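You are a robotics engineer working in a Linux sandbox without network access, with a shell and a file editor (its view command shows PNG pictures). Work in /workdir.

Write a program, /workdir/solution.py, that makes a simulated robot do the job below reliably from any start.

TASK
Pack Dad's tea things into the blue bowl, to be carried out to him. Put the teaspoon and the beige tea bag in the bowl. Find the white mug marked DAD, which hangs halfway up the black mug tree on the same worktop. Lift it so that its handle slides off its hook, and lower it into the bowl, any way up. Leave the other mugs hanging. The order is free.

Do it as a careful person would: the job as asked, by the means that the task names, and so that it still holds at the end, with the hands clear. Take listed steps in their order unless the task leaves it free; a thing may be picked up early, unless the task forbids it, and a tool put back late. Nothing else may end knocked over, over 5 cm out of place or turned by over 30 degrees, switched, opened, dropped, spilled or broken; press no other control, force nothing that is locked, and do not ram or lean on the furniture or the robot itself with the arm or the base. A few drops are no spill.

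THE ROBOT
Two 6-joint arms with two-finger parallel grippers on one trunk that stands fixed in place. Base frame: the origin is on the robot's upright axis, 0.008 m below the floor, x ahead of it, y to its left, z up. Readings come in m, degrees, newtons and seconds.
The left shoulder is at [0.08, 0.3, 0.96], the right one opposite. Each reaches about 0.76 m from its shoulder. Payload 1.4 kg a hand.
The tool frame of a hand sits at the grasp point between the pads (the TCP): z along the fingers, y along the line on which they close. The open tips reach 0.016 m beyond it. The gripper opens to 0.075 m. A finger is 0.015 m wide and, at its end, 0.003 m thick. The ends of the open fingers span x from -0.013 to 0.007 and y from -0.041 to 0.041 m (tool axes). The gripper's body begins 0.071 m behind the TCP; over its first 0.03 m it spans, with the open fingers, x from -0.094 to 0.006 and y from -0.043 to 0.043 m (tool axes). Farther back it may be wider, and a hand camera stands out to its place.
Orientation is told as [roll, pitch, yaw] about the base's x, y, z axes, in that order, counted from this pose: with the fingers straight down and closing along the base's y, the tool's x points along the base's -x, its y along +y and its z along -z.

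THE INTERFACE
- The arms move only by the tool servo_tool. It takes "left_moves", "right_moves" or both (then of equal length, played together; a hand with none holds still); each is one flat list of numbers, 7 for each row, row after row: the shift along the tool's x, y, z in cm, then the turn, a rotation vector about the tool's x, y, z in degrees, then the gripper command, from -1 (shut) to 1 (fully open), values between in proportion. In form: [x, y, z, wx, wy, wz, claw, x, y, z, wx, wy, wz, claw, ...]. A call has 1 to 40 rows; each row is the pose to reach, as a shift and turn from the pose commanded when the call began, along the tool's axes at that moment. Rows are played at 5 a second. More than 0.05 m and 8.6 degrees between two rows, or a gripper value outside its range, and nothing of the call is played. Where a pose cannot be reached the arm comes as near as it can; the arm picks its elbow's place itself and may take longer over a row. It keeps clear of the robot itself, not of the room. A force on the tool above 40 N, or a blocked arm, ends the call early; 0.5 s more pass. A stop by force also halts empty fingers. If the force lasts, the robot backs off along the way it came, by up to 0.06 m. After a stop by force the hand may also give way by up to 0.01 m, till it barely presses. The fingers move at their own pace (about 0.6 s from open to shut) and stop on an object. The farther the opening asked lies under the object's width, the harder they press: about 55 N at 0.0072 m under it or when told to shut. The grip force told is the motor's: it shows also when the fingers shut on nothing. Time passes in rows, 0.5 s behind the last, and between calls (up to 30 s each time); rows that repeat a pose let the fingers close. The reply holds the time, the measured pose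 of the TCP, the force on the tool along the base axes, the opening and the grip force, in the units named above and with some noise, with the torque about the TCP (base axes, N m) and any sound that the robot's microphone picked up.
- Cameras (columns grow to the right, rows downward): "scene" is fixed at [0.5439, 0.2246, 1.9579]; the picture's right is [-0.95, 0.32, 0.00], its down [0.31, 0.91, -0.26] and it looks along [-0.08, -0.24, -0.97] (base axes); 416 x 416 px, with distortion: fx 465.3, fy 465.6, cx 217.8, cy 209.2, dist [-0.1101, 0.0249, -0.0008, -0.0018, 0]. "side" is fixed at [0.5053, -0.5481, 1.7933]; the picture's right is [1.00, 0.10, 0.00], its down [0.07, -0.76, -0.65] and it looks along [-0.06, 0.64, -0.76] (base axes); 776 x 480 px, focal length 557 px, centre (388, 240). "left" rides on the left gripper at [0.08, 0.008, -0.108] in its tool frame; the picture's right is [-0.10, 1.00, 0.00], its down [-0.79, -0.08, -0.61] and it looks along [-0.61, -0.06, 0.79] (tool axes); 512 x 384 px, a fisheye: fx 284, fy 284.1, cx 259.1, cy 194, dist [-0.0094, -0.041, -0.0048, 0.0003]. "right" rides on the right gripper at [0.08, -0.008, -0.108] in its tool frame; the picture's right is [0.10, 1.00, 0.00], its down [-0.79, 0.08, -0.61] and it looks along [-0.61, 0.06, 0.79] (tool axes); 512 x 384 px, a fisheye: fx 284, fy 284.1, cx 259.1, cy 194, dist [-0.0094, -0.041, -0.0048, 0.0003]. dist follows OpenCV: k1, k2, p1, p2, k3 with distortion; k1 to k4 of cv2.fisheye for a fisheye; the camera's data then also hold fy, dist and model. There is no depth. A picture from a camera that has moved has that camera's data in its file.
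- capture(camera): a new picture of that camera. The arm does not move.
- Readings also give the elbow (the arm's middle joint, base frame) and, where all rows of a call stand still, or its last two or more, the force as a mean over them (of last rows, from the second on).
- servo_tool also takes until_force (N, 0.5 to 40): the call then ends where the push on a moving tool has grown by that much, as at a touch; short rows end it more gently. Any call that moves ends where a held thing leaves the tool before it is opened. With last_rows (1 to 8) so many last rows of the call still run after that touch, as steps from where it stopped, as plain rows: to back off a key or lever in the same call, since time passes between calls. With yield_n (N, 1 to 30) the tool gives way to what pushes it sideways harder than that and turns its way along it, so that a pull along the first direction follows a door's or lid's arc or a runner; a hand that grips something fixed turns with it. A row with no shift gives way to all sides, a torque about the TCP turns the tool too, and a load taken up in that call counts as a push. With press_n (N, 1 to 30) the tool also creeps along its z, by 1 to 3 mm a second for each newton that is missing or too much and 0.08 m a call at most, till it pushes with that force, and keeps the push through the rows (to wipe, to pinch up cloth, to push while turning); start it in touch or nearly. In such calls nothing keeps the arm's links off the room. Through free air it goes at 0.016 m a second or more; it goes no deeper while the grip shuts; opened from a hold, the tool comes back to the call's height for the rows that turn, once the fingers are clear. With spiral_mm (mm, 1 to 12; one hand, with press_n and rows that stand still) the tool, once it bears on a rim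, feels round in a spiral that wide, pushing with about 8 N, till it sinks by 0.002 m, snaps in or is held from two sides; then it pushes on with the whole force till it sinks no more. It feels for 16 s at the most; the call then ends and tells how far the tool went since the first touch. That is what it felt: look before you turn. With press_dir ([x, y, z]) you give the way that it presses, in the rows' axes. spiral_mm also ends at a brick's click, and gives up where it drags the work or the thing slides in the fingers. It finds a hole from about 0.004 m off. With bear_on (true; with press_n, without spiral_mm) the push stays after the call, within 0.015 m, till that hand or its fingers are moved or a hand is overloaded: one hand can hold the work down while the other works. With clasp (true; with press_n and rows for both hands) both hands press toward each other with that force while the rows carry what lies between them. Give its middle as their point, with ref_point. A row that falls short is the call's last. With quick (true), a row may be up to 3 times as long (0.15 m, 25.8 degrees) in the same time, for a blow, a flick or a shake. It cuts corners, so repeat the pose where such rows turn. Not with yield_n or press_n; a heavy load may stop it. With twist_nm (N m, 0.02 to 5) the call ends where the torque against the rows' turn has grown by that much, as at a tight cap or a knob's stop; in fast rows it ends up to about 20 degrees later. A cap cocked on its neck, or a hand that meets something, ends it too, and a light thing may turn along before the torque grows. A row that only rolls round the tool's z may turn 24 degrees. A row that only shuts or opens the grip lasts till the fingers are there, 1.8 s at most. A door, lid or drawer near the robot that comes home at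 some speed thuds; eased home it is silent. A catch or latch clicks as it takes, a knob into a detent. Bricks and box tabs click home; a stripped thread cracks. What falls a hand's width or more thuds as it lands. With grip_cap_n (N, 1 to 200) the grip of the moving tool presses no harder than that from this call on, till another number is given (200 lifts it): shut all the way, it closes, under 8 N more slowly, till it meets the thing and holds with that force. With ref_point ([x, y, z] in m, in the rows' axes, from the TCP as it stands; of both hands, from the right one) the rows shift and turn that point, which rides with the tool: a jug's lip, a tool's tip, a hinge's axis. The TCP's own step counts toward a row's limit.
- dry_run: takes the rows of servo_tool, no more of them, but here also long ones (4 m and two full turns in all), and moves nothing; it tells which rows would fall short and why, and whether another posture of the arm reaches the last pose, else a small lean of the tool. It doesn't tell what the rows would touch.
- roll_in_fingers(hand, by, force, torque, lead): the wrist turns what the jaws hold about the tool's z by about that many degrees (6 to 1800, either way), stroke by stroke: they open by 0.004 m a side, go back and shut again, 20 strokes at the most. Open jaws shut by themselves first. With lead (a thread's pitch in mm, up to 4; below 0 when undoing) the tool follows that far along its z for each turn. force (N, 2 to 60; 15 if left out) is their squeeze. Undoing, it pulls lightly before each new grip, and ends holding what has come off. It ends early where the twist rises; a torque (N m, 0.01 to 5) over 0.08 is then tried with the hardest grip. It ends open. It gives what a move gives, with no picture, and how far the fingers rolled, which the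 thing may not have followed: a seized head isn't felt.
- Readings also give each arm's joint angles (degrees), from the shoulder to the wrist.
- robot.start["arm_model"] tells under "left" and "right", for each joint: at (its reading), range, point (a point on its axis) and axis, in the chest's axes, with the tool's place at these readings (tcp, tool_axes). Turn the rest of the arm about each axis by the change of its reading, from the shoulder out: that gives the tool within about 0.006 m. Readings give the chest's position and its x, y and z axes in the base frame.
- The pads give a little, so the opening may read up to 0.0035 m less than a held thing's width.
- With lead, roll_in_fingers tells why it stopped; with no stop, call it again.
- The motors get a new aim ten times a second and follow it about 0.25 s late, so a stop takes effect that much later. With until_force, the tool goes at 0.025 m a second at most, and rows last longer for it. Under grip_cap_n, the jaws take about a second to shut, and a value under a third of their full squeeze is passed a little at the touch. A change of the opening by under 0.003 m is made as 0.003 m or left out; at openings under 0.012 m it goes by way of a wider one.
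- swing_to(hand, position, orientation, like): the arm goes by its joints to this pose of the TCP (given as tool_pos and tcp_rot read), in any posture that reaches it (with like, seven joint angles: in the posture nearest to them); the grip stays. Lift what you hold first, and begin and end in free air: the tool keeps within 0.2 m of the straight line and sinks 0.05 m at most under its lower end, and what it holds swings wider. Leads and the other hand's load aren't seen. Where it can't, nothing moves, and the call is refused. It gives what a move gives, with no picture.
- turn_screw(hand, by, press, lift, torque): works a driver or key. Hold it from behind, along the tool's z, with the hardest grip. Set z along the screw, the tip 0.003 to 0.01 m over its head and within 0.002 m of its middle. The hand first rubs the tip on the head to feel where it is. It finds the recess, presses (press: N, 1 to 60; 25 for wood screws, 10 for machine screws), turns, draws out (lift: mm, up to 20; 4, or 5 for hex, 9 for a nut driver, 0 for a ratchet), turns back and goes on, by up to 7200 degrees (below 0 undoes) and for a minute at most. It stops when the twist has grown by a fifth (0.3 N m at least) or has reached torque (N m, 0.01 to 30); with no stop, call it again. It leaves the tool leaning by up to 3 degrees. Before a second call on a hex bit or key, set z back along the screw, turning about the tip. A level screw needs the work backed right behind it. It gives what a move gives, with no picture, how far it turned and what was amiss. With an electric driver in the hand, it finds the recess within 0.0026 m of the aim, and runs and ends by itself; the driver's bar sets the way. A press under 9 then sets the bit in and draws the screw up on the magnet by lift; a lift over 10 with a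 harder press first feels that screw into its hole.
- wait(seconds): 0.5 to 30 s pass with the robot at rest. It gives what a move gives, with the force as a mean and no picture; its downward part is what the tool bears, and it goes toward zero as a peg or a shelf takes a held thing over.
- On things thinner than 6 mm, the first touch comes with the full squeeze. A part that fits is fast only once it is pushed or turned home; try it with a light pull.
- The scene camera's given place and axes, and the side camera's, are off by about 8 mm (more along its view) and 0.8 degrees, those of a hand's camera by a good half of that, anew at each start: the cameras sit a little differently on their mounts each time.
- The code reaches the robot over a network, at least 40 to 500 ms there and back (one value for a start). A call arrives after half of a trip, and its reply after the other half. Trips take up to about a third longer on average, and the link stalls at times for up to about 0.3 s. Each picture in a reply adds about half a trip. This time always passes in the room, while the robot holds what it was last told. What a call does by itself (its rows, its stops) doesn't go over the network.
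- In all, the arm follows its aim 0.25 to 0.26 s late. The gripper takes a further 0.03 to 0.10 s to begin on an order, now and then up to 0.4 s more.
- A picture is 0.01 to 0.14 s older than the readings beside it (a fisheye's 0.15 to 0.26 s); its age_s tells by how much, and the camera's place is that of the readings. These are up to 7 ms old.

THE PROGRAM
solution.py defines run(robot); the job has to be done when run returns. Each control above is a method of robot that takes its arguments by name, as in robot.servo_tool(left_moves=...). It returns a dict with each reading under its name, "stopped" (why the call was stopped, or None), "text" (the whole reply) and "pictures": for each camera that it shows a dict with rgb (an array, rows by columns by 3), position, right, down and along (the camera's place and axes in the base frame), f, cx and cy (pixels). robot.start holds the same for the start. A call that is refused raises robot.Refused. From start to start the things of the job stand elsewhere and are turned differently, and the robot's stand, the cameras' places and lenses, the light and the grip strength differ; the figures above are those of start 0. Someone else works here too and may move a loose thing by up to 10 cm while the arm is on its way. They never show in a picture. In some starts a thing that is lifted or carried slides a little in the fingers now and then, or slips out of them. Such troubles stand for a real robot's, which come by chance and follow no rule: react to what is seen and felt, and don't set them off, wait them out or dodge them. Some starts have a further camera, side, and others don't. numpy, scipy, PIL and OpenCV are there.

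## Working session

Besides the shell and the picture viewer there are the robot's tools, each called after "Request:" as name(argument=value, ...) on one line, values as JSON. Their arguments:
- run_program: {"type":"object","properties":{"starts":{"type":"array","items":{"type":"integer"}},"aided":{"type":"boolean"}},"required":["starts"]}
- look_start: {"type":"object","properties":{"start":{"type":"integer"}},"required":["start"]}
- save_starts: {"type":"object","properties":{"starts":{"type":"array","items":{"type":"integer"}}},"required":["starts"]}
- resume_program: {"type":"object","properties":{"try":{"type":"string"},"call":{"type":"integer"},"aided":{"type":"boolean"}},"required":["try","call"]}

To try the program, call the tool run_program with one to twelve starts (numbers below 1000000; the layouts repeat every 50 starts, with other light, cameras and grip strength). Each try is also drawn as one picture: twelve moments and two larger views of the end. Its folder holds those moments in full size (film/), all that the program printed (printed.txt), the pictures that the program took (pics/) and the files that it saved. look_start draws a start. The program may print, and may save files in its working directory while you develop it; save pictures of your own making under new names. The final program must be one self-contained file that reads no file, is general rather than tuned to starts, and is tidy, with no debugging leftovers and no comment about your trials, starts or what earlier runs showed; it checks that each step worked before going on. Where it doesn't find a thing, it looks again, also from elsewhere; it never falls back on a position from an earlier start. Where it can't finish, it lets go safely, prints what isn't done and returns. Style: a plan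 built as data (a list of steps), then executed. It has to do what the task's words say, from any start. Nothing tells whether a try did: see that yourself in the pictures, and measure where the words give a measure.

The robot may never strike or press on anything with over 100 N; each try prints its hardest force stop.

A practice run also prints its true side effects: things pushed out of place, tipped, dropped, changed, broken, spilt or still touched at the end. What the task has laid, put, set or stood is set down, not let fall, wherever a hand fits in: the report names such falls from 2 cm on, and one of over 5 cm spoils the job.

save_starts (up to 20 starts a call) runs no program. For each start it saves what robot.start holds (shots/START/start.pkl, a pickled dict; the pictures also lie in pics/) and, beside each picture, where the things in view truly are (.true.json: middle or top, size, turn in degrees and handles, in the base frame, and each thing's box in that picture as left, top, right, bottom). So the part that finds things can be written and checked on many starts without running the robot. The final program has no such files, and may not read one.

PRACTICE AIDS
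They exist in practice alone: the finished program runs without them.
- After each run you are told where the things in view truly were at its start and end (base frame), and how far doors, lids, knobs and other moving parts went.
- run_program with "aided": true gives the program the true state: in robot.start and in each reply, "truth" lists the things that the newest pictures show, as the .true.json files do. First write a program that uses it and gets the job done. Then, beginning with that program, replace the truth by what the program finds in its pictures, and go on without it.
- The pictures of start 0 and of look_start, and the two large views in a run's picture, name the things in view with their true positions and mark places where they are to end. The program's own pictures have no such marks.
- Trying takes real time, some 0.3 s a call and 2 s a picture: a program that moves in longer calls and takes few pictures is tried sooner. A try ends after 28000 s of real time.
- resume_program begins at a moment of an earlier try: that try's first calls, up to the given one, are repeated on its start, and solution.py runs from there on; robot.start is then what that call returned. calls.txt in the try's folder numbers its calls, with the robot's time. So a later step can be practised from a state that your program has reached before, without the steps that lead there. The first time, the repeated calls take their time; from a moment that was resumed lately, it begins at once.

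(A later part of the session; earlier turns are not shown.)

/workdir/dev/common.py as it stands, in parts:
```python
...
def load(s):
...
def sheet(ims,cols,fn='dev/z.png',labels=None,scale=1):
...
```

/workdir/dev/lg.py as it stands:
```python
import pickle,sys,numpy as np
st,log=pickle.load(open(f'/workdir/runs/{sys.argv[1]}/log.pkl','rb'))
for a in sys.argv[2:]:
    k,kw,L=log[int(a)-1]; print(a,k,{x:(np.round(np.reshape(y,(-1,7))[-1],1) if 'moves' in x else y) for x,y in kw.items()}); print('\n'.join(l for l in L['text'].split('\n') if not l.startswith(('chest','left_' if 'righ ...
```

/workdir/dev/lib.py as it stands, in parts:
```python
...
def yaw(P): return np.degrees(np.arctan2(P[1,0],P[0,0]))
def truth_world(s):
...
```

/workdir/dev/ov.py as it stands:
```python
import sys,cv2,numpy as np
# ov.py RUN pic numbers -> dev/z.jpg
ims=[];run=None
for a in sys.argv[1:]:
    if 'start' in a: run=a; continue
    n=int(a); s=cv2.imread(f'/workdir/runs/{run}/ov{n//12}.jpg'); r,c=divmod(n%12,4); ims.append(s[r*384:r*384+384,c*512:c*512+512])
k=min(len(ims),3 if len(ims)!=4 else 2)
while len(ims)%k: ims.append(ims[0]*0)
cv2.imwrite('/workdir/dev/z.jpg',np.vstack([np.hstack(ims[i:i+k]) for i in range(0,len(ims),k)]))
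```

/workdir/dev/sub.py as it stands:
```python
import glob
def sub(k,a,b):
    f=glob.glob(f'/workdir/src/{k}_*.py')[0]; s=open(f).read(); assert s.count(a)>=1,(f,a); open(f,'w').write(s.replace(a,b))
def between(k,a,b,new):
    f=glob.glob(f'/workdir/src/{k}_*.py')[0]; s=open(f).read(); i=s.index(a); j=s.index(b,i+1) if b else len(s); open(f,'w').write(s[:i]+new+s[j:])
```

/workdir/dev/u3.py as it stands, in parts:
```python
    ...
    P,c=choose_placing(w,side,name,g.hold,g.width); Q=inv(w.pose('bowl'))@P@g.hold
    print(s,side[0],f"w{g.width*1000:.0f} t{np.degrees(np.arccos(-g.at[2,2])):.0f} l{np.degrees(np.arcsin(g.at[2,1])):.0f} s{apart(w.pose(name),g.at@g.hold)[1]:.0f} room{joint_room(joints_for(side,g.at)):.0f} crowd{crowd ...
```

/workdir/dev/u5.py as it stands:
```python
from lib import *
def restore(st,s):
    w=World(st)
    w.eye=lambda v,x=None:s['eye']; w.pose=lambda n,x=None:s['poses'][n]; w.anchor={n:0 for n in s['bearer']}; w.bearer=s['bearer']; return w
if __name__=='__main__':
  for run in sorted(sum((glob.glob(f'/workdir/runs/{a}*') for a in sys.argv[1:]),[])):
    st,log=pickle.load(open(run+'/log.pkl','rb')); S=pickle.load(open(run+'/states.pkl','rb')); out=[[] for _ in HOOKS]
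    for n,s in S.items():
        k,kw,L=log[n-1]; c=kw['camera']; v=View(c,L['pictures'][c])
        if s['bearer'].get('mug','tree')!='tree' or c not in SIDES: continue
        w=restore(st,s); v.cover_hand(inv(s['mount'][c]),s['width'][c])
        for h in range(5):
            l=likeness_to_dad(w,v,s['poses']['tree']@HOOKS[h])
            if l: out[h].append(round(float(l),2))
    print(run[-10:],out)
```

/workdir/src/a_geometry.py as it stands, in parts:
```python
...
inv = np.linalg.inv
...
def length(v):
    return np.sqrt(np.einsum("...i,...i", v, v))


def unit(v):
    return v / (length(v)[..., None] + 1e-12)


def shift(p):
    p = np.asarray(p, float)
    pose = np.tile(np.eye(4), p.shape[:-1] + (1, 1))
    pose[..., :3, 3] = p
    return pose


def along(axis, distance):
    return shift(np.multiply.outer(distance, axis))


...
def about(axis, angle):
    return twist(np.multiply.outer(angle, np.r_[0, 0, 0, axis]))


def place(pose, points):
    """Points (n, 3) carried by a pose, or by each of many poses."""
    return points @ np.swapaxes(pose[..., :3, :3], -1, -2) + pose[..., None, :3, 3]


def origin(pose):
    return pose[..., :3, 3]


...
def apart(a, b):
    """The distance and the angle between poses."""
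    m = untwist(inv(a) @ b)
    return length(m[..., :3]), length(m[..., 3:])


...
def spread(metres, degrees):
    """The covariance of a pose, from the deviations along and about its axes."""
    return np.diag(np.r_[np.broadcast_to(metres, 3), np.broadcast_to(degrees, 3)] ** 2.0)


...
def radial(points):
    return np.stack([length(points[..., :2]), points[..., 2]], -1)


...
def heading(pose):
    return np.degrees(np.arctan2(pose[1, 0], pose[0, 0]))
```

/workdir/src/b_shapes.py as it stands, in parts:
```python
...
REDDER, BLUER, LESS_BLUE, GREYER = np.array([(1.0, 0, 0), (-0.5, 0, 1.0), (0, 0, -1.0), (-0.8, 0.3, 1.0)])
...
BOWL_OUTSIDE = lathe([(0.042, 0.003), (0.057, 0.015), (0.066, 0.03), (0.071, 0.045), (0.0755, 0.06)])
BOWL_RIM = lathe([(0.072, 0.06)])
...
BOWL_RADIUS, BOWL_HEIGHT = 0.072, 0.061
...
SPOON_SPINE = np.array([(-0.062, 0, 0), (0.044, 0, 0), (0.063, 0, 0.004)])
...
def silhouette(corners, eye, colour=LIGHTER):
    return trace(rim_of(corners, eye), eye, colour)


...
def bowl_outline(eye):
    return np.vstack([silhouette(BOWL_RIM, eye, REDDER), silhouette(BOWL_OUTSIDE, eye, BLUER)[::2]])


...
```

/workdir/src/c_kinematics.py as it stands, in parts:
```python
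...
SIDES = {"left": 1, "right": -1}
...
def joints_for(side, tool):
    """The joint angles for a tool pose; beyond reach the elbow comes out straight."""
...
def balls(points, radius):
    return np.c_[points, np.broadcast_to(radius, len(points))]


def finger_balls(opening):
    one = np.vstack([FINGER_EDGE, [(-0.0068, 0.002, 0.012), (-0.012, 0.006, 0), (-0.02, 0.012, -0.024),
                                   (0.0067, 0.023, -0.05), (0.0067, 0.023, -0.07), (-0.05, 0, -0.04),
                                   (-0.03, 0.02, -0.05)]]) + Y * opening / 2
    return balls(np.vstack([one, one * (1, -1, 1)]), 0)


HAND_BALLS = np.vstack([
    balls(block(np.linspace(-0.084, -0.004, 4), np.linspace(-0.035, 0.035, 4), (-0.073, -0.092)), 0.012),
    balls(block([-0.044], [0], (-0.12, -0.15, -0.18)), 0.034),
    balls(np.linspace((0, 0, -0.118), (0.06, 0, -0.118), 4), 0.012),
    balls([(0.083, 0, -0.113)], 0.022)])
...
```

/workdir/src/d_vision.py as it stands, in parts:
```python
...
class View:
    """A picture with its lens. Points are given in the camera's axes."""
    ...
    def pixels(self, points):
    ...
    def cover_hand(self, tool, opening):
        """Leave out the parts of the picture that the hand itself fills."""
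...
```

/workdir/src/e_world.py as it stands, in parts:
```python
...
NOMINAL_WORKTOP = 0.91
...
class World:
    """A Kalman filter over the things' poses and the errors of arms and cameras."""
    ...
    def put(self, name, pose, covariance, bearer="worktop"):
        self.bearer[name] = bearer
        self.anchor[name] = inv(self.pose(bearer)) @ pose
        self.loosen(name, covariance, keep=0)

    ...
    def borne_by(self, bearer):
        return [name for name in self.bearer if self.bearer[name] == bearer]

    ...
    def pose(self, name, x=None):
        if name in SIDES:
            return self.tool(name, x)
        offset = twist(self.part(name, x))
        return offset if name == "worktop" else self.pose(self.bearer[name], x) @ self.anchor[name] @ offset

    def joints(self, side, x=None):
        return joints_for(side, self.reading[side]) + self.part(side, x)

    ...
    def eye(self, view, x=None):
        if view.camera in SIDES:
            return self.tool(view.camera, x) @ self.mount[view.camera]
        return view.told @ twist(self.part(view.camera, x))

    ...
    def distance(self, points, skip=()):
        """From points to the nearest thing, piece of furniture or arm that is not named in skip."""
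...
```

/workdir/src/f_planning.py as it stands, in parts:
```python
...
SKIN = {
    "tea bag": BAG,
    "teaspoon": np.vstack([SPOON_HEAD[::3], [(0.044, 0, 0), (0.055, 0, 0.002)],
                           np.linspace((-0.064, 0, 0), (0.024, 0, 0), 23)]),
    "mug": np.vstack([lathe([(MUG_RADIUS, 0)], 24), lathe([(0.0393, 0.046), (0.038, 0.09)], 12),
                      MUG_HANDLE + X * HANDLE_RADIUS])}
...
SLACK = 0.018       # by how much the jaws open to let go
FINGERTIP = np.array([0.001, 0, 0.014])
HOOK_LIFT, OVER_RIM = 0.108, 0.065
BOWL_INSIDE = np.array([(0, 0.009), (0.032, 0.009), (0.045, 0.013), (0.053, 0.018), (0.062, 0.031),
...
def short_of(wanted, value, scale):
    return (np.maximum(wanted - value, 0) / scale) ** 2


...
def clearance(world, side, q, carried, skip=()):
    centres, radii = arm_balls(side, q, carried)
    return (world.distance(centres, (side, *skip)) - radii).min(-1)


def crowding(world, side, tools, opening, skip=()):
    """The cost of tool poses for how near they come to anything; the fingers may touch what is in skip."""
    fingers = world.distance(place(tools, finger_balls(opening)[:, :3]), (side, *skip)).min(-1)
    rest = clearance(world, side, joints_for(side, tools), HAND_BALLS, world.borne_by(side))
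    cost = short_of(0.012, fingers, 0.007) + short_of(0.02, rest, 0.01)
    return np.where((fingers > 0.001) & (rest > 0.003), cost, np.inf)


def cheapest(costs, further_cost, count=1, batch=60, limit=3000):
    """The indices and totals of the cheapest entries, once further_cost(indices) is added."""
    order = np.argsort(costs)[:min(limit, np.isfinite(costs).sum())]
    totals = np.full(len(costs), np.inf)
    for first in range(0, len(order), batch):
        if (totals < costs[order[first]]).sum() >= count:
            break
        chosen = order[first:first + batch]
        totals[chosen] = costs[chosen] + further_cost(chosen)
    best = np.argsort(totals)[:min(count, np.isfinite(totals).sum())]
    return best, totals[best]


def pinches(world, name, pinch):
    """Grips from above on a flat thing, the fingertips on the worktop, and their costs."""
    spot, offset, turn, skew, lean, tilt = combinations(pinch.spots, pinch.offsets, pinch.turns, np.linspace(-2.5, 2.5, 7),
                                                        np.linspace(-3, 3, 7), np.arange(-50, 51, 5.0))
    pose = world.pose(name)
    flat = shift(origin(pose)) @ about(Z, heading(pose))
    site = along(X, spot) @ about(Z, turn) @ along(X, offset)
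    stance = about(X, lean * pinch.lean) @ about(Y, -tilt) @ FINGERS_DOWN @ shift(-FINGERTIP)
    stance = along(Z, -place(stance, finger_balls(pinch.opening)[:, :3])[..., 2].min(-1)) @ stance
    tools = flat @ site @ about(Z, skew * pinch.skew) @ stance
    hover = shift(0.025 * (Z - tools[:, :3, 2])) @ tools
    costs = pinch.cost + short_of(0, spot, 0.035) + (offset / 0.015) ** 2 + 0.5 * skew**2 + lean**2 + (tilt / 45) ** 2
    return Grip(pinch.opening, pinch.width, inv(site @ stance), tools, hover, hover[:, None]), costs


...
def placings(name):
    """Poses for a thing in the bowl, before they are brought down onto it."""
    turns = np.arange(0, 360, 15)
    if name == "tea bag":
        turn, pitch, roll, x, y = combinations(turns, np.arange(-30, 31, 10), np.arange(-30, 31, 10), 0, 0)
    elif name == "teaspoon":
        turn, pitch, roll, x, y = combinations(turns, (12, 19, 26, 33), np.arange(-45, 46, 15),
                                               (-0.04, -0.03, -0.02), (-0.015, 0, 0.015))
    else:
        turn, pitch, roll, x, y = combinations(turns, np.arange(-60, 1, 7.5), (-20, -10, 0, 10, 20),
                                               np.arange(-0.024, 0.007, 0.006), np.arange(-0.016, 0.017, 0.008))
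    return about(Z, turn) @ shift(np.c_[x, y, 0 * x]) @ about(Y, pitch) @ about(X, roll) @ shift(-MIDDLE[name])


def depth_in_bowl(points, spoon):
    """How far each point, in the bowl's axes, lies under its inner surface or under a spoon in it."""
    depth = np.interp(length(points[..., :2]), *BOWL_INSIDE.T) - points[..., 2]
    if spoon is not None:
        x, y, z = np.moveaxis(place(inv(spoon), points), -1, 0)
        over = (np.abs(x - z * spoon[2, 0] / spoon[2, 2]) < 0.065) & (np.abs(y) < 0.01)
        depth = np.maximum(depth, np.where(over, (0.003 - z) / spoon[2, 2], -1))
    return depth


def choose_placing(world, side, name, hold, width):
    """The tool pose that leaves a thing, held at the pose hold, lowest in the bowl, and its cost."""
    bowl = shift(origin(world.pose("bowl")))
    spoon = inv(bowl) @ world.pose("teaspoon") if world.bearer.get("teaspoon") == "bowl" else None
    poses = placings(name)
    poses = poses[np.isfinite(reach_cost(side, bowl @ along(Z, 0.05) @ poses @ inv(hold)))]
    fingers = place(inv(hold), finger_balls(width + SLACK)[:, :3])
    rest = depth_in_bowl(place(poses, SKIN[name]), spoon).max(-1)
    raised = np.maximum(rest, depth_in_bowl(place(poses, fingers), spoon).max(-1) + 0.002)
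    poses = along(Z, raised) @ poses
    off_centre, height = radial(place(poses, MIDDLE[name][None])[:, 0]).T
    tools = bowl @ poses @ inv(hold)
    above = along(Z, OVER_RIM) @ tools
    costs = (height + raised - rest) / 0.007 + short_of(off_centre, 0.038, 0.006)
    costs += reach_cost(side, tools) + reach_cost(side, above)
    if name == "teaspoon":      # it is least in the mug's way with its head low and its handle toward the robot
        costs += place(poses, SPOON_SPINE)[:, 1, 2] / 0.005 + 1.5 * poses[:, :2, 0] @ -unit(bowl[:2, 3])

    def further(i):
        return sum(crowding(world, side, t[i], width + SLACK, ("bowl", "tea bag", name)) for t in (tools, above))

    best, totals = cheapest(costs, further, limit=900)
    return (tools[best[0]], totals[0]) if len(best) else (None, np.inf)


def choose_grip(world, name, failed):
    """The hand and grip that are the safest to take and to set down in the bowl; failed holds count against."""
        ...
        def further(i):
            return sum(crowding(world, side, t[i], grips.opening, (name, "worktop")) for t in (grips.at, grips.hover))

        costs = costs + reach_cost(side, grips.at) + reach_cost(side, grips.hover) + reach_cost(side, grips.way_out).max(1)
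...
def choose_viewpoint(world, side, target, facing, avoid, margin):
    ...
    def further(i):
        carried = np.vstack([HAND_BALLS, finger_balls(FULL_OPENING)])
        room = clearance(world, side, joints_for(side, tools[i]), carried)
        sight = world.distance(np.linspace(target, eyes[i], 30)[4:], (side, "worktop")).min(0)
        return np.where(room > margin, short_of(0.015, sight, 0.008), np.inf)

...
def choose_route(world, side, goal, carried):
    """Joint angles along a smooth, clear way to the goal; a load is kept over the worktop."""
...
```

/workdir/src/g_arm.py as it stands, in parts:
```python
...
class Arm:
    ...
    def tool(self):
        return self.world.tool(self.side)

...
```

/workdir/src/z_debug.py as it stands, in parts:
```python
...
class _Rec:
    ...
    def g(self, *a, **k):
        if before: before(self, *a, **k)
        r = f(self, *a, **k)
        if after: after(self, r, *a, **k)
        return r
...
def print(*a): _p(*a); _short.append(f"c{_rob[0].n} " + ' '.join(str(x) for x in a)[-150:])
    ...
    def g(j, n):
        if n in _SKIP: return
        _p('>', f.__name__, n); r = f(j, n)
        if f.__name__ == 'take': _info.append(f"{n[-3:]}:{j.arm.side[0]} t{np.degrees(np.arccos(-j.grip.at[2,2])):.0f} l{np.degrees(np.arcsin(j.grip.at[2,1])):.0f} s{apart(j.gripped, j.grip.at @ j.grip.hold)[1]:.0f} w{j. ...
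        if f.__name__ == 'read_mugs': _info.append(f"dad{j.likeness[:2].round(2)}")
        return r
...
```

```bash
cd /workdir && python3 dev/ov.py 015_start43 8 9 015_start17 17 18 23 28; python3 dev/lg.py 015_start43 27 30 | cut -c1-200;  python3 dev/lg.py 015_start17 60 83 | cut -c1-200; python3 - <<'E'
import pickle
st,log=pickle.load(open('/workdir/runs/015_start43/log.pkl','rb'))
for i in (24,25,26,27,28,29,30):
    k,kw,L=log[i]; print(i+1,k,list(L['pictures']),[ (t['centre'],t['size'],t['yaw'],t.get('tilt')) for t in L.get('truth') or [] if t['name']=='tea bag'])
E
```

```text
27 servo_tool {'left_moves': array([-2.8,  0.5, -6.1, -0.8, -1.1,  0.7, -1. ])}
time_s: 74.2
left_tool_pos: [0.4866, 0.0748, 0.9858]
left_tcp_rot: [4.1, -37.7, -59.6]
left_wrist_force: [0.5, 0.1, -2.8]
left_wrist_torque: [-0.04, -0.04, 0.0]
left_width: 0.0466
left_gripper_force: 4.9
left_joint angles: [24.4, 23.8, 0.0, 79.2, 42.6, 73.0, -28.4]
left_elbow: [0.175, 0.2479, 1.2021]
left joints allow a turn about the tool's z of: [90.0, -150.0]
30 servo_tool {'left_moves': array([-11.4,   1.6,   6.2, -13.4,  -8.4, -17. ,  -1. ])}
time_s: 82.3
left_tool_pos: [0.5489, -0.0044, 1.0411]
left_tcp_rot: [6.8, -44.2, -50.8]
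left_wrist_force: [5.1, -3.0, 3.5]
left_wrist_torque: [0.04, 0.08, -0.08]
left_width: 0.0206
left_gripper_force: 0.0
left_joint angles: [30.9, 44.6, 0.0, 36.9, 54.2, 82.9, -14.2]
left_elbow: [0.236, 0.194, 1.1479]
left joints allow a turn about the tool's z of: [100.0, -130.0]
stopped in row 15 (left hand): the held thing left the tool; the commanded pose is now the measured one
60 servo_tool {'left_moves': array([  2.6,  -0.4, -12.9,   2.9,   6.9,  10.9,  -1. ])}
time_s: 116.6
left_tool_pos: [0.5138, 0.0651, 1.054]
left_tcp_rot: [8.0, -33.0, -51.7]
left_wrist_force: [1.3, 0.0, 0.7]
left_wrist_torque: [0.01, 0.01, 0.02]
left_width: 0.0
left_gripper_force: 4.8
left_joint angles: [27.3, 39.4, 0.0, 37.5, 69.7, 84.5, -20.4]
left_elbow: [0.2272, 0.214, 1.164]
left joints allow a turn about the tool's z of: [100.0, -140.0]
stopped in row 9 (left hand): the held thing left the tool; the commanded pose is now the measured one
83 servo_tool {'left_moves': array([-1.6, -0.3, -4.7, -0.8,  0.8,  0.3, -1. ])}
time_s: 157.3
left_tool_pos: [0.4982, 0.0189, 0.991]
left_tcp_rot: [-1.2, -32.8, 0.3]
left_wrist_force: [1.7, -1.2, 0.9]
left_wrist_torque: [-0.01, 0.03, -0.03]
left_width: 0.0004
left_gripper_force: 0.1
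left_joint angles: [35.8, 41.6, 0.0, 47.8, 62.3, 107.6, 31.3]
left_elbow: [0.2181, 0.1861, 1.157]
left joints allow a turn about the tool's z of: [150.0, -80.0]
stopped in row 7 (left hand): the held thing left the tool; the commanded pose is now the measured one
25 servo_tool [] [([0.496, 0.069, 0.919], [0.055, 0.055, 0.007], -143.0, 0)]
26 servo_tool [] [([0.497, 0.069, 0.919], [0.055, 0.055, 0.007], -144.0, 0)]
27 servo_tool [] [([0.486, 0.078, 0.962], [0.055, 0.055, 0.007], -144.0, 1)]
28 capture ['left'] [([0.486, 0.078, 0.962], [0.055, 0.055, 0.007], -144.0, 1)]
29 capture ['scene'] [([0.486, 0.078, 0.962], [0.055, 0.055, 0.007], -144.0, 1)]
30 servo_tool [] [([0.58, -0.02, 0.926], [0.055, 0.055, 0.007], -179.0, 0)]
31 servo_tool [] [([0.58, -0.02, 0.926], [0.055, 0.055, 0.007], -179.0, 0)]
```

View /workdir/dev/z.jpg

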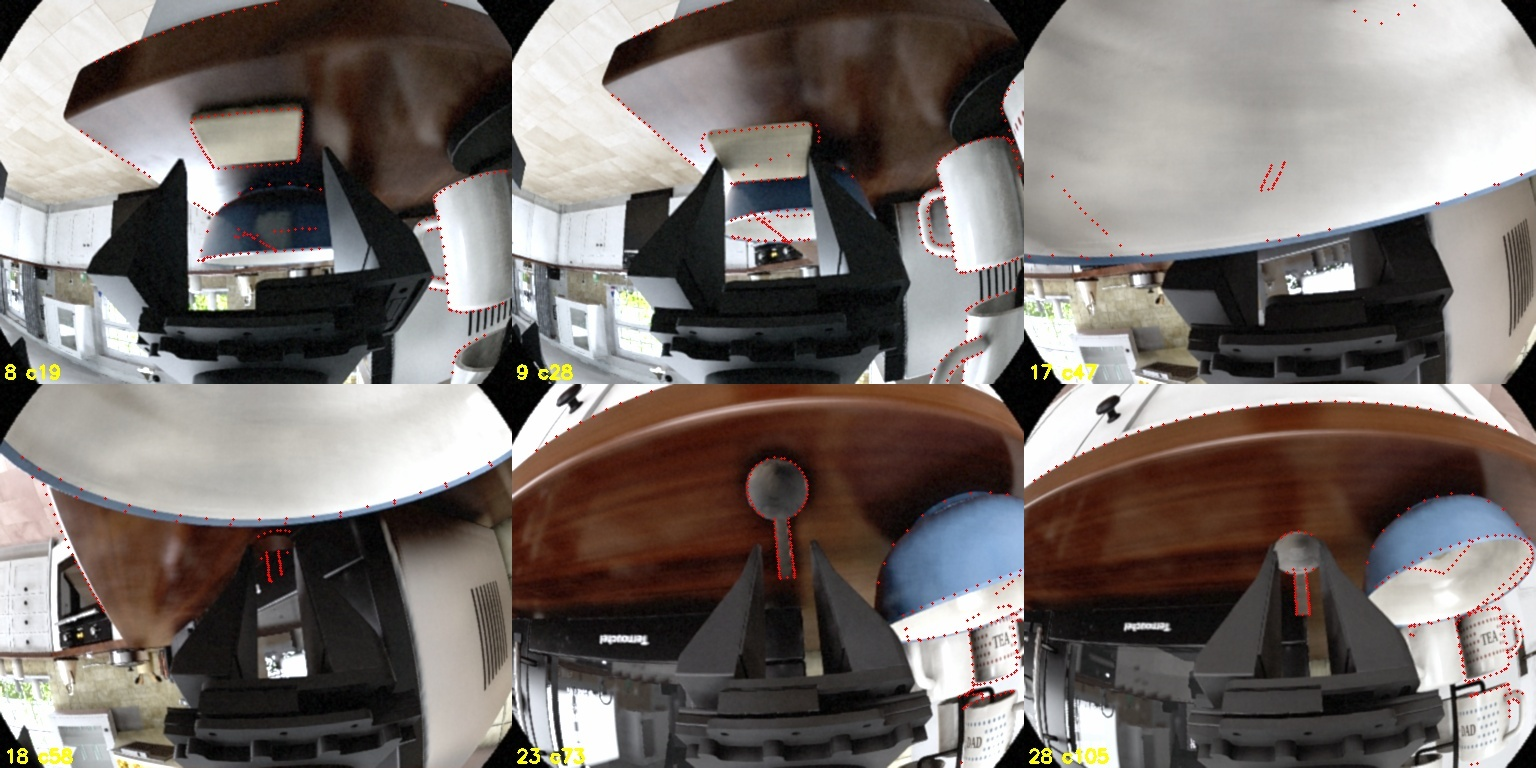

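```bash
cd /workdir && cat runs/015_start22/printed.txt runs/015_start1/printed.txt | cut -c1-250; grep -n -B7 -A3 "no clear way" runs/015_start22/detail.txt | cut -c1-170 | head -40
```

```text
c45 Trying to put the teaspoon in the bowl: the teaspoon lies otherwise than the grip was planned for
c67 Trying to put the teaspoon in the bowl: found no clear way for the arm
c70 Trying to put the teaspoon in the bowl: found no clear way for the arm
c110 Trying to lower the mug marked DAD into the bowl: the bowl has moved
gap-1 bag:l t25 l0 s0 w47 chg0.47 gap-1 oon:l t40 l0 s30 w21 chg0.43 dad[0.77 0.  ] mug:l t92 l-0 s0 w10 gap7 chg0.92
c59 Trying to put the teaspoon in the bowl: the teaspoon is not in the fingers
c115 Trying to lower the mug marked DAD into the bowl: the bowl has moved
gap-1 bag:l t50 l0 s0 w47 chg0.52 gap0 gap-1 oon:r t35 l-0 s30 w7 chg0.26 dad[0.66 0.35] mug:l t91 l-0 s0 w10 gap19 chg0.86
74-     c63 l n2 at [ 0.56  -0.016  0.016] miss [ -1  -1 -11] 0.6 b [ 0.2 -0.4  0.3] F [ 6 -3  4] w 0.0455 g 0
75-> take teaspoon
76-     c64 l n1 at [ 0.562 -0.018  0.016] miss [0 0 0] 0.0 b [ 0.2 -0.4  0.3] F [ 4 -2  2] w 0.0207 g 30
77-     c65 l n8 at [ 0.548 -0.006  0.057] miss [ 0 -2  4] 0.5 b [ 0.2 -0.4  0.3] F [-2  1 -1] w 0.0207 g 30
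78-  pic21 c66 left bowl+0.85/0.7 tree.0.63/0.2 room.1.00/0.2 spoon+0.83/0.7 |  bowl[-4,2,1]  bag[-5,1,27] poon[-4,1,3] dad [0.5 0. ]
79-> set_down teaspoon
80-  pic22 c67 scene bowl+0.86/1.0 tree+0.94/0.3 room+1.00/0.8 spoon+1.00/0.4 |  bowl[-4,2,1]  bag[-5,1,27] poon[-4,2,3] dad [0.5 0. ]
81:Trying to put the teaspoon in the bowl: found no clear way for the arm
82-     c68 l n1 at [ 0.548 -0.008  0.057] miss [0 0 0] 0.0 b [ 0.1 -0.4  0.3] F [-2  1 -3] w 0.0207 g 30
83-     c69 l n8 at [0.535 0.003 0.108] miss [ 1  0 -4] 0.4 b [ 0.1 -0.4  0.3] F [-7  3 -3] w 0.0207 g 30
84-> set_down teaspoon
85-  pic23 c70 scene bowl+0.84/1.0 tree+0.94/0.3 room+1.00/0.8 spoon+1.00/0.5 |  bowl[-4,2,1]  bag[-5,1,27] poon[-4,2,3] dad [0.5 0. ]
86:Trying to put the teaspoon in the bowl: found no clear way for the arm
87-     c71 l n1 at [0.535 0.003 0.109] miss [0 0 0] 0.0 b [ 0.3 -0.4  0.2] F [-4  2 -4] w 0.0207 g 30
88-     c72 l n8 at [0.516 0.019 0.151] miss [-1  0  1] 0.3 b [ 0.3 -0.4  0.2] F [ 0 -1 -1] w 0.0207 g 30
89-> set_down teaspoon
```

```bash
cd /workdir/dev && grep -n -A12 "def restore" u5.py; cat common.py | head -30
```

```text
2:def restore(st,s):
3-    w=World(st)
4-    w.eye=lambda v,x=None:s['eye']; w.pose=lambda n,x=None:s['poses'][n]; w.anchor={n:0 for n in s['bearer']}; w.bearer=s['bearer']; return w
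5-if __name__=='__main__':
6-  for run in sorted(sum((glob.glob(f'/workdir/runs/{a}*') for a in sys.argv[1:]),[])):
7-    st,log=pickle.load(open(run+'/log.pkl','rb')); S=pickle.load(open(run+'/states.pkl','rb')); out=[[] for _ in HOOKS]
8-    for n,s in S.items():
9-        k,kw,L=log[n-1]; c=kw['camera']; v=View(c,L['pictures'][c])
10-        if s['bearer'].get('mug','tree')!='tree' or c not in SIDES: continue
11-        w=restore(st,s); v.cover_hand(inv(s['mount'][c]),s['width'][c])
12-        for h in range(5):
13-            l=likeness_to_dad(w,v,s['poses']['tree']@HOOKS[h])
14-            if l: out[h].append(round(float(l),2))
import pickle, json, numpy as np, cv2, os
def load(s):
    d=pickle.load(open(f'/workdir/shots/{s}/start.pkl','rb'))
    th={}
    things=[]
    for c in ['scene','side','left','right']:
        f=f'/workdir/shots/{s}/pics/000_{c}.true.json'
        if os.path.exists(f):
            for t in json.load(open(f))['things']:
                k=(t['name'],tuple(t['centre']))
                if k not in th: th[k]=t; things.append(t)
    return d,things
def pics(run):
    log=pickle.load(open(f'/workdir/runs/{run}/log.pkl','rb'))
    return [(t[4:],h,L['pictures'][h],L) for t,h,L in log if t.startswith('pic_')]
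def sheet(ims,cols,fn='dev/z.png',labels=None,scale=1):
    ims=[np.ascontiguousarray(i.copy()) for i in ims]
    if labels:
        for i,l in zip(ims,labels): cv2.putText(i,str(l),(4,16),0,0.55,(255,255,0),2)
    while len(ims)%cols: ims.append(ims[0]*0)
    im=np.vstack([np.hstack(ims[i:i+cols]) for i in range(0,len(ims),cols)])
    if scale!=1: im=cv2.resize(im,None,fx=scale,fy=scale,interpolation=cv2.INTER_AREA if scale<1 else cv2.INTER_CUBIC)
    cv2.imwrite('/workdir/'+fn,im[...,::-1])
```

```bash
cd /workdir/dev && cat >> lib.py <<'E'
def revive(run,call):
    st,log=pickle.load(open(f'/workdir/runs/{run}/log.pkl','rb')); s=pickle.load(open(f'/workdir/runs/{run}/states.pkl','rb'))[call]
    w=World(st); w.x[:]=0; w.cov*=0.01; w.mount=s['mount']; w.width=dict(s['width']); w.x[w.slot['worktop'][2]]=s['poses']['bowl'][2,3]-NOMINAL_WORKTOP
    for h in SIDES: w.reading[h]=s['poses'][h]
    for n in ('room','bowl','tree','mug','tea bag','teaspoon'):
        if n in s['bearer']: w.put(n,s['poses'][n],spread(.001,.5),s['bearer'][n])
    if 'mug' in s['bearer']: w.hooks.pop(0)
    k,kw,L=log[call-1]; c=kw['camera']; v=View(c,L['pictures'][c])
    if c in SIDES: v.cover_hand(inv(w.mount[c]),w.width[c])
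    else: v.told=s['eye']
    return w,v,L
E
cat > u7.py <<'E'
from lib import *
for call in (67,70):
    w,v,L=revive('015_start22',call); side='left'; name='teaspoon'
    hold=inv(w.tool(side))@w.pose(name)
    goal,_=choose_placing(w,side,name,hold,w.width[side]); goal=along(Z,OVER_RIM)@goal
    car=np.vstack([HAND_BALLS,finger_balls(w.width[side]),balls(place(hold,SKIN[name]),0)])
    print(w.joints(side).round(),joints_for(side,goal).round(),clearance(w,side,np.array([w.joints(side),joints_for(side,goal)]),car,[name]),origin(w.pose('bowl')),origin(goal))
    ok=0;t=time.time()
    for i in range(10):
        try: choose_route(w,side,goal,car); ok+=1
        except Setback: pass
    print(ok,time.time()-t)
E
python3 u7.py
```

```text
[-31.  46.  33.  62.   5.   7.] [-13.  41.  36.  53.  26.  39.] [ 0.0342 -0.0038] [0.6384 0.0816 0.9203] [0.6323 0.1164 1.0388]
4 9.943395614624023
[-31.  44.  24.  72.   6.   7.] [-13.  41.  36.  53.  26.  39.] [ 0.0493 -0.0038] [0.6384 0.0815 0.9204] [0.6323 0.1164 1.0388]
2 9.400895833969116
```

```bash
cd /workdir && for f in runs/01[2-5]*/detail.txt; do awk -v f=$(echo $f | cut -d/ -f2) '/^> /{a=$2" "$3} /pic/&&(a=="take teaspoon"||a=="set_down teaspoon")&&!/scene|side/{m=""; for(i=1;i<=NF;i++){if($i~/^spoon/)m=m" "$i; if($i~/^poon/||$i~/^bowl\[/)m=m" "$i}; s=s" |"substr(a,1,1) m} END{print f,s}' $f; done | cut -c1-260
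```

```text
013_start0  |t bowl[-8,5,3] poon[-6,7,4] |s bowl[-8,5,3] poon[-8,8,3] |s bowl[-8,5,4] poon[-7,8,3]
013_start1 
013_start2  |t bowl[0,-3,2] poon[-4,-3,2] |s bowl[0,-3,1] poon[-4,-6,1] |s bowl[0,-3,1] poon[-4,-6,1]
013_start3  |t bowl[-11,13,2] poon[-4,14,1] |s bowl[-11,13,2] poon[-11,11,-2] |s bowl[-11,13,2] poon[-11,11,-1] |s bowl[-11,13,2] poon[-10,12,-2]
015_start1  |t spoon+0.98/0.3 bowl[0,9,0] poon[3,7,0] |s spoon.0.45/0.4 bowl[0,9,0] poon[4,7,0] |s spoonX0.38/0.6 bowl[0,9,0] poon[3,9,0]
015_start10  |t spoon+1.00/0.4 bowl[5,-12,2] poon[-4,-12,3] |s spoon.0.35/0.3 bowl[5,-12,2] poon[5,-15,3] |s bowl[5,-12,1] poon[4,-16,3] |s spoon.0.38/0.4 bowl[5,-13,1] poon[3,-16,1] |s bowl[5,-13,1] poon[1,-14,1] |s spoon.0.46/0.2 bowl[5,-13,1] poon[3,-15,1] 
015_start17  |t spoonX0.00/0.6 bowl[-4,7,2] poon[-4,8,18] |t spoon+0.94/0.7 bowl[-5,8,1] poon[-2,7,3] |s spoon+0.89/0.7 bowl[-5,8,1] poon[-5,9,6] |s spoon+0.87/0.7 bowl[-5,8,2] poon[-4,7,6]
015_start2  |t spoon+1.00/0.5 bowl[2,-4,2] poon[-1,-5,3] |s spoon+0.62/0.4 bowl[1,-4,1] poon[7,-3,5] |s spoon+0.72/0.4 bowl[1,-4,1] poon[7,-4,6] |s spoon+0.75/0.4 bowl[1,-4,1] poon[7,-5,7]
015_start22  |t spoon+0.83/0.7 bowl[-4,2,1] poon[-4,1,3] |s spoon.0.46/0.6 bowl[-4,2,1] poon[-5,3,3] |s spoon.0.59/0.6 bowl[-4,2,0] poon[-5,3,3]
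015_start38  |t spoon+0.92/0.7 bowl[13,-2,2] poon[11,5,1] |s spoon+0.63/0.6 bowl[13,-2,2] poon[12,-2,1] |s spoon.0.54/0.7 bowl[13,-1,2] poon[14,-5,0] |s spoon.0.57/0.6 bowl[14,-1,2] poon[15,-6,0]
015_start43  |t spoon+0.72/0.7 bowl[7,25,-2] poon[11,29,-2] |s spoon+0.79/0.5 bowl[-1,34,-2] poon[6,29,5] |s spoon.0.39/0.4 bowl[6,25,-2] poon[13,19,4] |s spoon+0.72/0.5 bowl[5,25,-3] poon[5,21,5] |s spoon+0.64/0.7 bowl[6,25,-3] poon[2,22,5] |s spoonX0.31/0.8 
015_start7  |t spoonX0.17/0.6 bowl[2,-4,1] poon[-3,-4,11] |s spoon.0.43/0.4 bowl[1,-4,1] poon[-1,-12,10] |s spoonX0.19/0.8 bowl[1,-4,1] poon[0,-10,10]
```

```bash
cd /workdir/dev && cat > e1.py <<'E'
from sub import *
sub('b','''    return np.vstack([silhouette(BOWL_RIM, eye, REDDER), silhouette(BOWL_OUTSIDE, eye, BLUER)[::2]])
''','''    """The blue outside and, from high enough, the edge of the white inside."""
    outside = silhouette(BOWL_OUTSIDE, eye, BLUER)
    if unit(eye - BOWL_HEIGHT * Z)[2] < 0.15:
        return outside
    return np.vstack([silhouette(BOWL_RIM, eye, REDDER), outside[::2]])
''')
sub('f','''(12, 19, 26, 33), np.arange(-45, 46, 15),
                                               (-0.04, -0.03, -0.02), (-0.015, 0, 0.015))''','''(19, 26, 33), np.arange(-45, 46, 15),
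                                               (-0.032, -0.024, -0.016), (-0.032, -0.02, 0.02, 0.032))''')
sub('f','''np.arange(-60, 1, 7.5), (-20, -10, 0, 10, 20),
                                               np.arange(-0.024, 0.007, 0.006), np.arange(-0.016, 0.017, 0.008))''','''np.arange(-60, 8, 7.5), (-20, -10, 0, 10, 20),
                                               np.arange(-0.024, 0.007, 0.006), np.arange(-0.018, 0.019, 0.006))''')
sub('f','''        over = (np.abs(x - z * spoon[2, 0] / spoon[2, 2]) < 0.065) & (np.abs(y) < 0.01)
        depth = np.maximum(depth, np.where(over, (0.003 - z) / spoon[2, 2], -1))
''','''        over = (np.abs(x) < 0.065 * length(spoon[:2, 0])) & (np.abs(y) < SPOON_ROOM)
        depth = np.maximum(depth, np.where(over, 0.003 + x * spoon[2, 0] / length(spoon[:2, 0]) - z, -1))
''')
sub('f','np.moveaxis(place(inv(spoon), points), -1, 0)','np.moveaxis(place(inv(levelled(spoon)), points), -1, 0)')
sub('f','HOOK_LIFT, OVER_RIM = 0.108, 0.065','HOOK_LIFT, OVER_RIM, SPOON_ROOM = 0.108, 0.065, 0.011')
sub('f','''    pose = world.pose(name)
    flat = shift(origin(pose)) @ about(Z, heading(pose))
''','')
sub('f','tools = flat @ site','tools = levelled(world.pose(name)) @ site')
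sub('a','''    return np.degrees(np.arctan2(pose[1, 0], pose[0, 0]))
''','''    return np.degrees(np.arctan2(pose[..., 1, 0], pose[..., 0, 0]))


def levelled(pose):
    return shift(origin(pose)) @ about(Z, heading(pose))
''')
between('f','    if name == "teaspoon":      # it is','    best, totals = cheapest(costs, further, limit','''    if name == "teaspoon":      # it is least in the mug's way along the bowl's side, its head low
        aside = np.abs(origin(inv(levelled(poses)))[:, 1])
        costs += place(poses, SPOON_SPINE)[:, 1, 2] / 0.005 + short_of(0.032, aside, 0.005)

    def further(i):
        skip = ("bowl", name, *world.borne_by("bowl"))
        return sum(crowding(world, side, t[i], width + SLACK, skip, place(hold, SKIN[name])) for t in (tools, above))

''')
between('f','def crowding','    rest = clearance','''def crowding(world, side, tools, opening, skip, load=np.zeros((0, 3))):
    """The cost of tool poses for how near they come to anything; fingers and load may touch what is in skip."""
    fingers = world.distance(place(tools, np.vstack([finger_balls(opening)[:, :3], load])), (side, *skip)).min(-1)
''')
sub('f','''def cheapest(''','''def blindness(world, side, tools, targets, skip=()):
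    """The cost of tool poses for how near anything comes to the camera's line of sight."""
    line = np.linspace(targets, origin(tools @ world.mount[side]), 30)[4:]
    return short_of(0.012, world.distance(line, (side, "worktop", *skip)).min(0), 0.006)


def cheapest(''')
sub('f','''        sight = world.distance(np.linspace(target, eyes[i], 30)[4:], (side, "worktop")).min(0)
        return np.where(room > margin, short_of(0.015, sight, 0.008), np.inf)''','''        return np.where(room > margin, blindness(world, side, tools[i], target), np.inf)''')
sub('f','''            return sum(crowding(world, side, t[i], grips.opening, (name, "worktop")) for t in (grips.at, grips.hover))
''','''            return (sum(crowding(world, side, t[i], grips.opening, (name, "worktop")) for t in (grips.at, grips.hover))
                    + blindness(world, side, grips.at[i], origin(grips.at[i]), [name]))
''')
E
python3 e1.py; cat > u8.py <<'E'
# whole planned packing per layout
from lib import *
for s in sys.argv[1:]:
    w=truth_world(int(s)); t=time.time(); out=s; w.put('tea bag',w.pose('bowl')@along(Z,.007),spread(.001,1),'bowl')
    for name in ('teaspoon','mug'):
        try: side,g=choose_grip(w,name,[])
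        except Setback as e: out+=str(e); break
        P,c=choose_placing(w,side,name,g.hold,g.width); Q=inv(w.pose('bowl'))@P@g.hold
        out+=f" | {side[0]} w{g.width*1000:.0f} t{np.degrees(np.arccos(-g.at[2,2])):.0f} l{np.degrees(np.arcsin(g.at[2,1])):.0f} s{apart(w.pose(name),g.at@g.hold)[1]:.0f} bl{blindness(w,side,g.at,origin(g.at),[name]):.0f} Y{yaw(Q):.0f} P{np.degrees(np.arcsin(-Q[2,0])):.0f} R{np.degrees(np.arcsin(Q[2,1])):.0f}"
        if name=='mug': out+=f" rz{(radial(place(Q,np.array([[.0185,0,.046]])))[0]*1000).round().astype(int)}"
        else: out+=f" xy{(-origin(inv(levelled(Q)))[:2]*1000).round().astype(int)} hz{place(Q,SPOON_SPINE)[1,2]*1000:.0f}"
        w.put(name,P@g.hold,spread(.001,1),'bowl')
    print(out,f"{time.time()-t:.0f}s",flush=True)
E
time ./par u8.py
```

```text
0 | r w7 t20 l0 s0 bl0 Y-120 P33 R13 xy[-26  33] hz19 | l w12 t90 l0 s0 bl0 Y-165 P-15 R-10 rz[17 71] 2s
1 | l w7 t40 l0 s15 bl0 Y165 P26 R-0 xy[-25 -32] hz24 | l w12 t90 l0 s0 bl0 Y-165 P-15 R10 rz[17 71] 2s
2 | r w25 t25 l0 s30 bl0 Y105 P26 R-27 xy[-25 -34] hz23 | l w12 t90 l0 s0 bl0 Y150 P-15 R10 rz[17 71] 2s
3 | r w7 t35 l0 s0 bl0 Y-45 P26 R39 xy[-25  34] hz22 | l w12 t90 l0 s0 bl0 Y135 P-15 R10 rz[17 71] 1s
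4 | r w25 t20 l0 s0 bl0 Y120 P26 R-27 xy[-25 -34] hz22 | l w12 t90 l0 s0 bl0 Y165 P-15 R10 rz[17 71] 1s
5 | r w7 t20 l0 s0 bl0 Y-120 P33 R13 xy[-26  33] hz19 | l w12 t90 l0 s0 bl0 Y-165 P-15 R-10 rz[17 71] 2s
6 | l w7 t45 l0 s0 bl0 Y45 P33 R-36 xy[-25 -34] hz20 | l w12 t90 l0 s0 bl0 Y-150 P-15 R-10 rz[17 71] 1s
7 | r w25 t25 l0 s15 bl0 Y-135 P19 R-14 xy[-25 -33] hz33 | l w12 t90 l0 s0 bl0 Y-165 P-15 R19 rz[ 8 72] 1s
8 | r w7 t25 l0 s15 bl0 Y-165 P33 R0 xy[-26 -32] hz19 | l w12 t90 l0 s0 bl0 Y-165 P-15 R10 rz[17 71] 1s
9 | r w7 t35 l0 s0 bl0 Y-150 P26 R0 xy[-25 -32] hz22 | l w12 t90 l0 s0 bl0 Y180 P-15 R19 rz[ 8 72] 2s
10 | r w25 t45 l0 s15 bl0 Y-165 P19 R14 xy[-33  33] hz43 | l w12 t90 l0 s0 bl0 Y-165 P-15 R-10 rz[17 71] 2s
11 | r w7 t30 l0 s0 bl0 Y180 P33 R0 xy[-26  32] hz19 | l w12 t90 l0 s0 bl0 Y180 P-15 R-10 rz[17 71] 1s
12 | r w7 t20 l0 s0 bl0 Y-120 P33 R13 xy[-26  33] hz19 | l w12 t90 l0 s0 bl0 Y-165 P-15 R-10 rz[17 71] 2s
13 | r w7 t20 l0 s0 bl0 Y-120 P33 R13 xy[-26  33] hz19 | l w12 t90 l0 s0 bl0 Y-165 P-15 R-10 rz[17 71] 2s
14 | l w7 t30 l0 s0 bl0 Y-150 P26 R0 xy[-25 -32] hz22 | l w12 t90 l0 s0 bl0 Y-150 P-15 R10 rz[17 71] 2s
15 | r w7 t40 l0 s15 bl0 Y-30 P26 R39 xy[-17  34] hz23 | l w12 t90 l0 s0 bl0 Y-165 P-15 R10 rz[17 71] 1s
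16 | r w7 t35 l0 s0 bl0 Y90 P26 R-39 xy[-25 -34] hz22 | l w12 t90 l0 s0 bl0 Y120 P-15 R10 rz[17 71] 1s
17 | r w25 t50 l-8 s30 bl0 Y105 P19 R-42 xy[-25 -34] hz34 | l w12 t90 l0 s0 bl0 Y135 P-15 R10 rz[17 71] 1s
18 | r w7 t45 l0 s30 bl0 Y-30 P33 R25 xy[-25  33] hz20 | l w12 t90 l0 s0 bl0 Y150 P-15 R10 rz[17 71] 2s
19 | r w7 t40 l0 s0 bl0 Y-135 P26 R-0 xy[-25 -32] hz24 | l w12 t90 l0 s0 bl0 Y-150 P-15 R19 rz[13 72] 2s
20 | r w7 t30 l0 s15 bl0 Y-45 P26 R27 xy[-25 -31] hz23 | l w12 t75 l0 s0 bl0 Y105 P-15 R-10 rz[17 71] 1s
21 | l w7 t45 l0 s30 bl0 Y-135 P19 R0 xy[-17 -32] hz30 | l w12 t75 l0 s0 bl0 Y-135 P-15 R10 rz[17 71] 1s
22 | r w25 t50 l8 s45 bl0 Y-165 P19 R0 xy[-25 -32] hz44 | l w12 t90 l0 s0 bl0 Y180 P-15 R19 rz[19 73] 1s
23 | r w7 t35 l0 s30 bl0 Y90 P33 R-36 xy[-25 -34] hz20 | l w12 t90 l0 s0 bl0 Y135 P-15 R10 rz[17 71] 1s
24 | r w7 t40 l0 s30 bl0 Y-15 P19 R42 xy[-17  34] hz30 | l w12 t90 l0 s0 bl0 Y-165 P-15 R10 rz[17 71] 1s
25 | r w7 t25 l0 s0 bl0 Y105 P33 R-36 xy[-25 -34] hz20 | l w12 t90 l0 s0 bl0 Y150 P-15 R10 rz[17 71] 1s
26 | r w7 t25 l0 s0 bl0 Y-135 P33 R0 xy[-26 -32] hz19 | l w12 t90 l0 s0 bl0 Y-150 P-15 R19 rz[ 8 72] 2s
27 | r w7 t40 l0 s30 bl0 Y-45 P33 R36 xy[-25 -30] hz26 | l w12 t90 l0 s0 bl0 Y120 P-22 R-9 rz[21 75] 1s
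28 | r w7 t45 l0 s15 bl0 Y-120 P19 R-0 xy[-17 -32] hz30 | l w12 t90 l0 s0 bl0 Y-150 P-15 R19 rz[ 8 72] 1s
29 | l w7 t50 l0 s15 bl0 Y15 P26 R-39 xy[-17 -34] hz23 | l w12 t90 l0 s0 bl0 Y-150 P-15 R-10 rz[17 71] 1s
30 | l w7 t45 l0 s15 bl0 Y30 P33 R-25 xy[-25 -34] hz20 | l w12 t90 l0 s0 bl0 Y165 P-15 R-10 rz[17 71] 2s
31 | r w7 t30 l0 s15 bl0 Y-150 P26 R0 xy[-25  32] hz22 | l w12 t90 l0 s0 bl0 Y165 P-15 R-10 rz[17 71] 1s
32 | r w7 t35 l0 s15 bl0 Y-165 P26 R0 xy[-25 -32] hz22 | l w12 t90 l0 s0 bl0 Y-165 P-15 R10 rz[17 71] 2s
33 | l w7 t50 l0 s15 bl0 Y45 P33 R-36 xy[-25 -34] hz20 | l w12 t90 l0 s0 bl0 Y-150 P-15 R-10 rz[17 71] 1s
34 | l w7 t45 l0 s0 bl0 Y-60 P33 R25 xy[-25  34] hz20 | l w12 t90 l0 s0 bl0 Y135 P-15 R10 rz[17 71] 2s
35 | l w7 t50 l0 s0 bl0 Y45 P33 R-36 xy[-25 -34] hz20 | l w12 t90 l0 s0 bl0 Y-150 P-15 R-10 rz[17 71] 1s
36 | r w7 t45 l0 s45 bl0 Y-30 P33 R36 xy[-25  34] hz20 | l w12 t90 l0 s0 bl0 Y165 P-15 R10 rz[17 71] 2s
37 | r w7 t30 l0 s0 bl0 Y-45 P26 R27 xy[-25 -31] hz23 | l w12 t90 l0 s0 bl0 Y105 P-22 R-9 rz[16 75] 1s
38 | r w25 t50 l-4 s45 bl0 Y-30 P26 R39 xy[-25  34] hz23 | r w12 t90 l0 s0 bl0 Y-150 P-15 R10 rz[19 72] 1s
39 | r w7 t20 l0 s0 bl0 Y-45 P19 R42 xy[-25 -30] hz39 | l w12 t75 l0 s0 bl0 Y105 P-15 R-10 rz[17 71] 2s
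40 | r w25 t30 l0 s0 bl0 Y180 P19 R-14 xy[-25 -33] hz34 | l w12 t90 l0 s0 bl0 Y-165 P-15 R10 rz[17 71] 1s
41 | l w7 t50 l0 s30 bl0 Y30 P26 R-39 xy[-17 -34] hz23 | l w12 t85 l0 s0 bl0 Y165 P-15 R-10 rz[17 71] 1s
42 | r w7 t35 l0 s15 bl0 Y-45 P26 R39 xy[-25  34] hz22 | l w12 t90 l0 s0 bl0 Y135 P-15 R10 rz[17 71] 1s
43 | r w7 t45 l0 s15 bl0 Y-120 P19 R-0 xy[-17 -32] hz30 | r w12 t90 l0 s0 bl0 Y-120 P-15 R10 rz[17 71] 2s
44 | r w7 t20 l0 s15 bl0 Y-120 P33 R13 xy[-26  33] hz19 | l w12 t90 l0 s0 bl0 Y-165 P-15 R-10 rz[17 71] 1s
45 | l w7 t50 l0 s0 bl0 Y-90 P33 R36 xy[-25  34] hz20 | l w12 t90 l0 s0 bl0 Y135 P-15 R10 rz[17 71] 2s
46 | r w7 t30 l0 s15 bl0 Y-45 P26 R39 xy[-25  34] hz22 | l w12 t90 l0 s0 bl0 Y180 P-15 R10 rz[17 71] 2s
47 | r w7 t35 l0 s15 bl0 Y120 P33 R-36 xy[-17  30] hz27 | l w12 t75 l0 s0 bl0 Y105 P-15 R-10 rz[17 71] 2s
48 | r w7 t30 l0 s0 bl0 Y-45 P26 R27 xy[-25 -31] hz23 | l w12 t75 l0 s0 bl0 Y105 P-15 R-10 rz[17 71] 1s
49 | r w7 t25 l0 s0 bl0 Y-135 P33 R0 xy[-26 -32] hz19 | l w12 t90 l0 s0 bl0 Y-165 P-15 R19 rz[ 8 72] 2s
real	0m48.611s
user	1m32.436s
sys	0m3.392s
```

```bash
cd /workdir/dev && cat > u9.py <<'E'
from lib import *
ims=[]
for run,c1,c2 in (('1',42,92),('17',40,117),('2',41,77),('22',40,83),('38',41,78),('43',34,147),('7',42,76)):
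    for c in (c1,c2):
        w,v,L=revive('015_start'+run,c); p=v.pixels(place(inv(w.eye(v)),origin(w.pose('bowl'))[None]+.04*Z))[0]
        im=(np.clip(v.image,0,1.1)**.7/1.07*255).astype('uint8')
        ims.append(cv2.resize(cv2.getRectSubPix(im,(90,90),tuple(map(float,p))),(200,200),interpolation=cv2.INTER_CUBIC))
sheet(ims[0::2]+ims[1::2],7,'dev/z.jpg')
E
python3 u9.py
```

```text
(no output)
```

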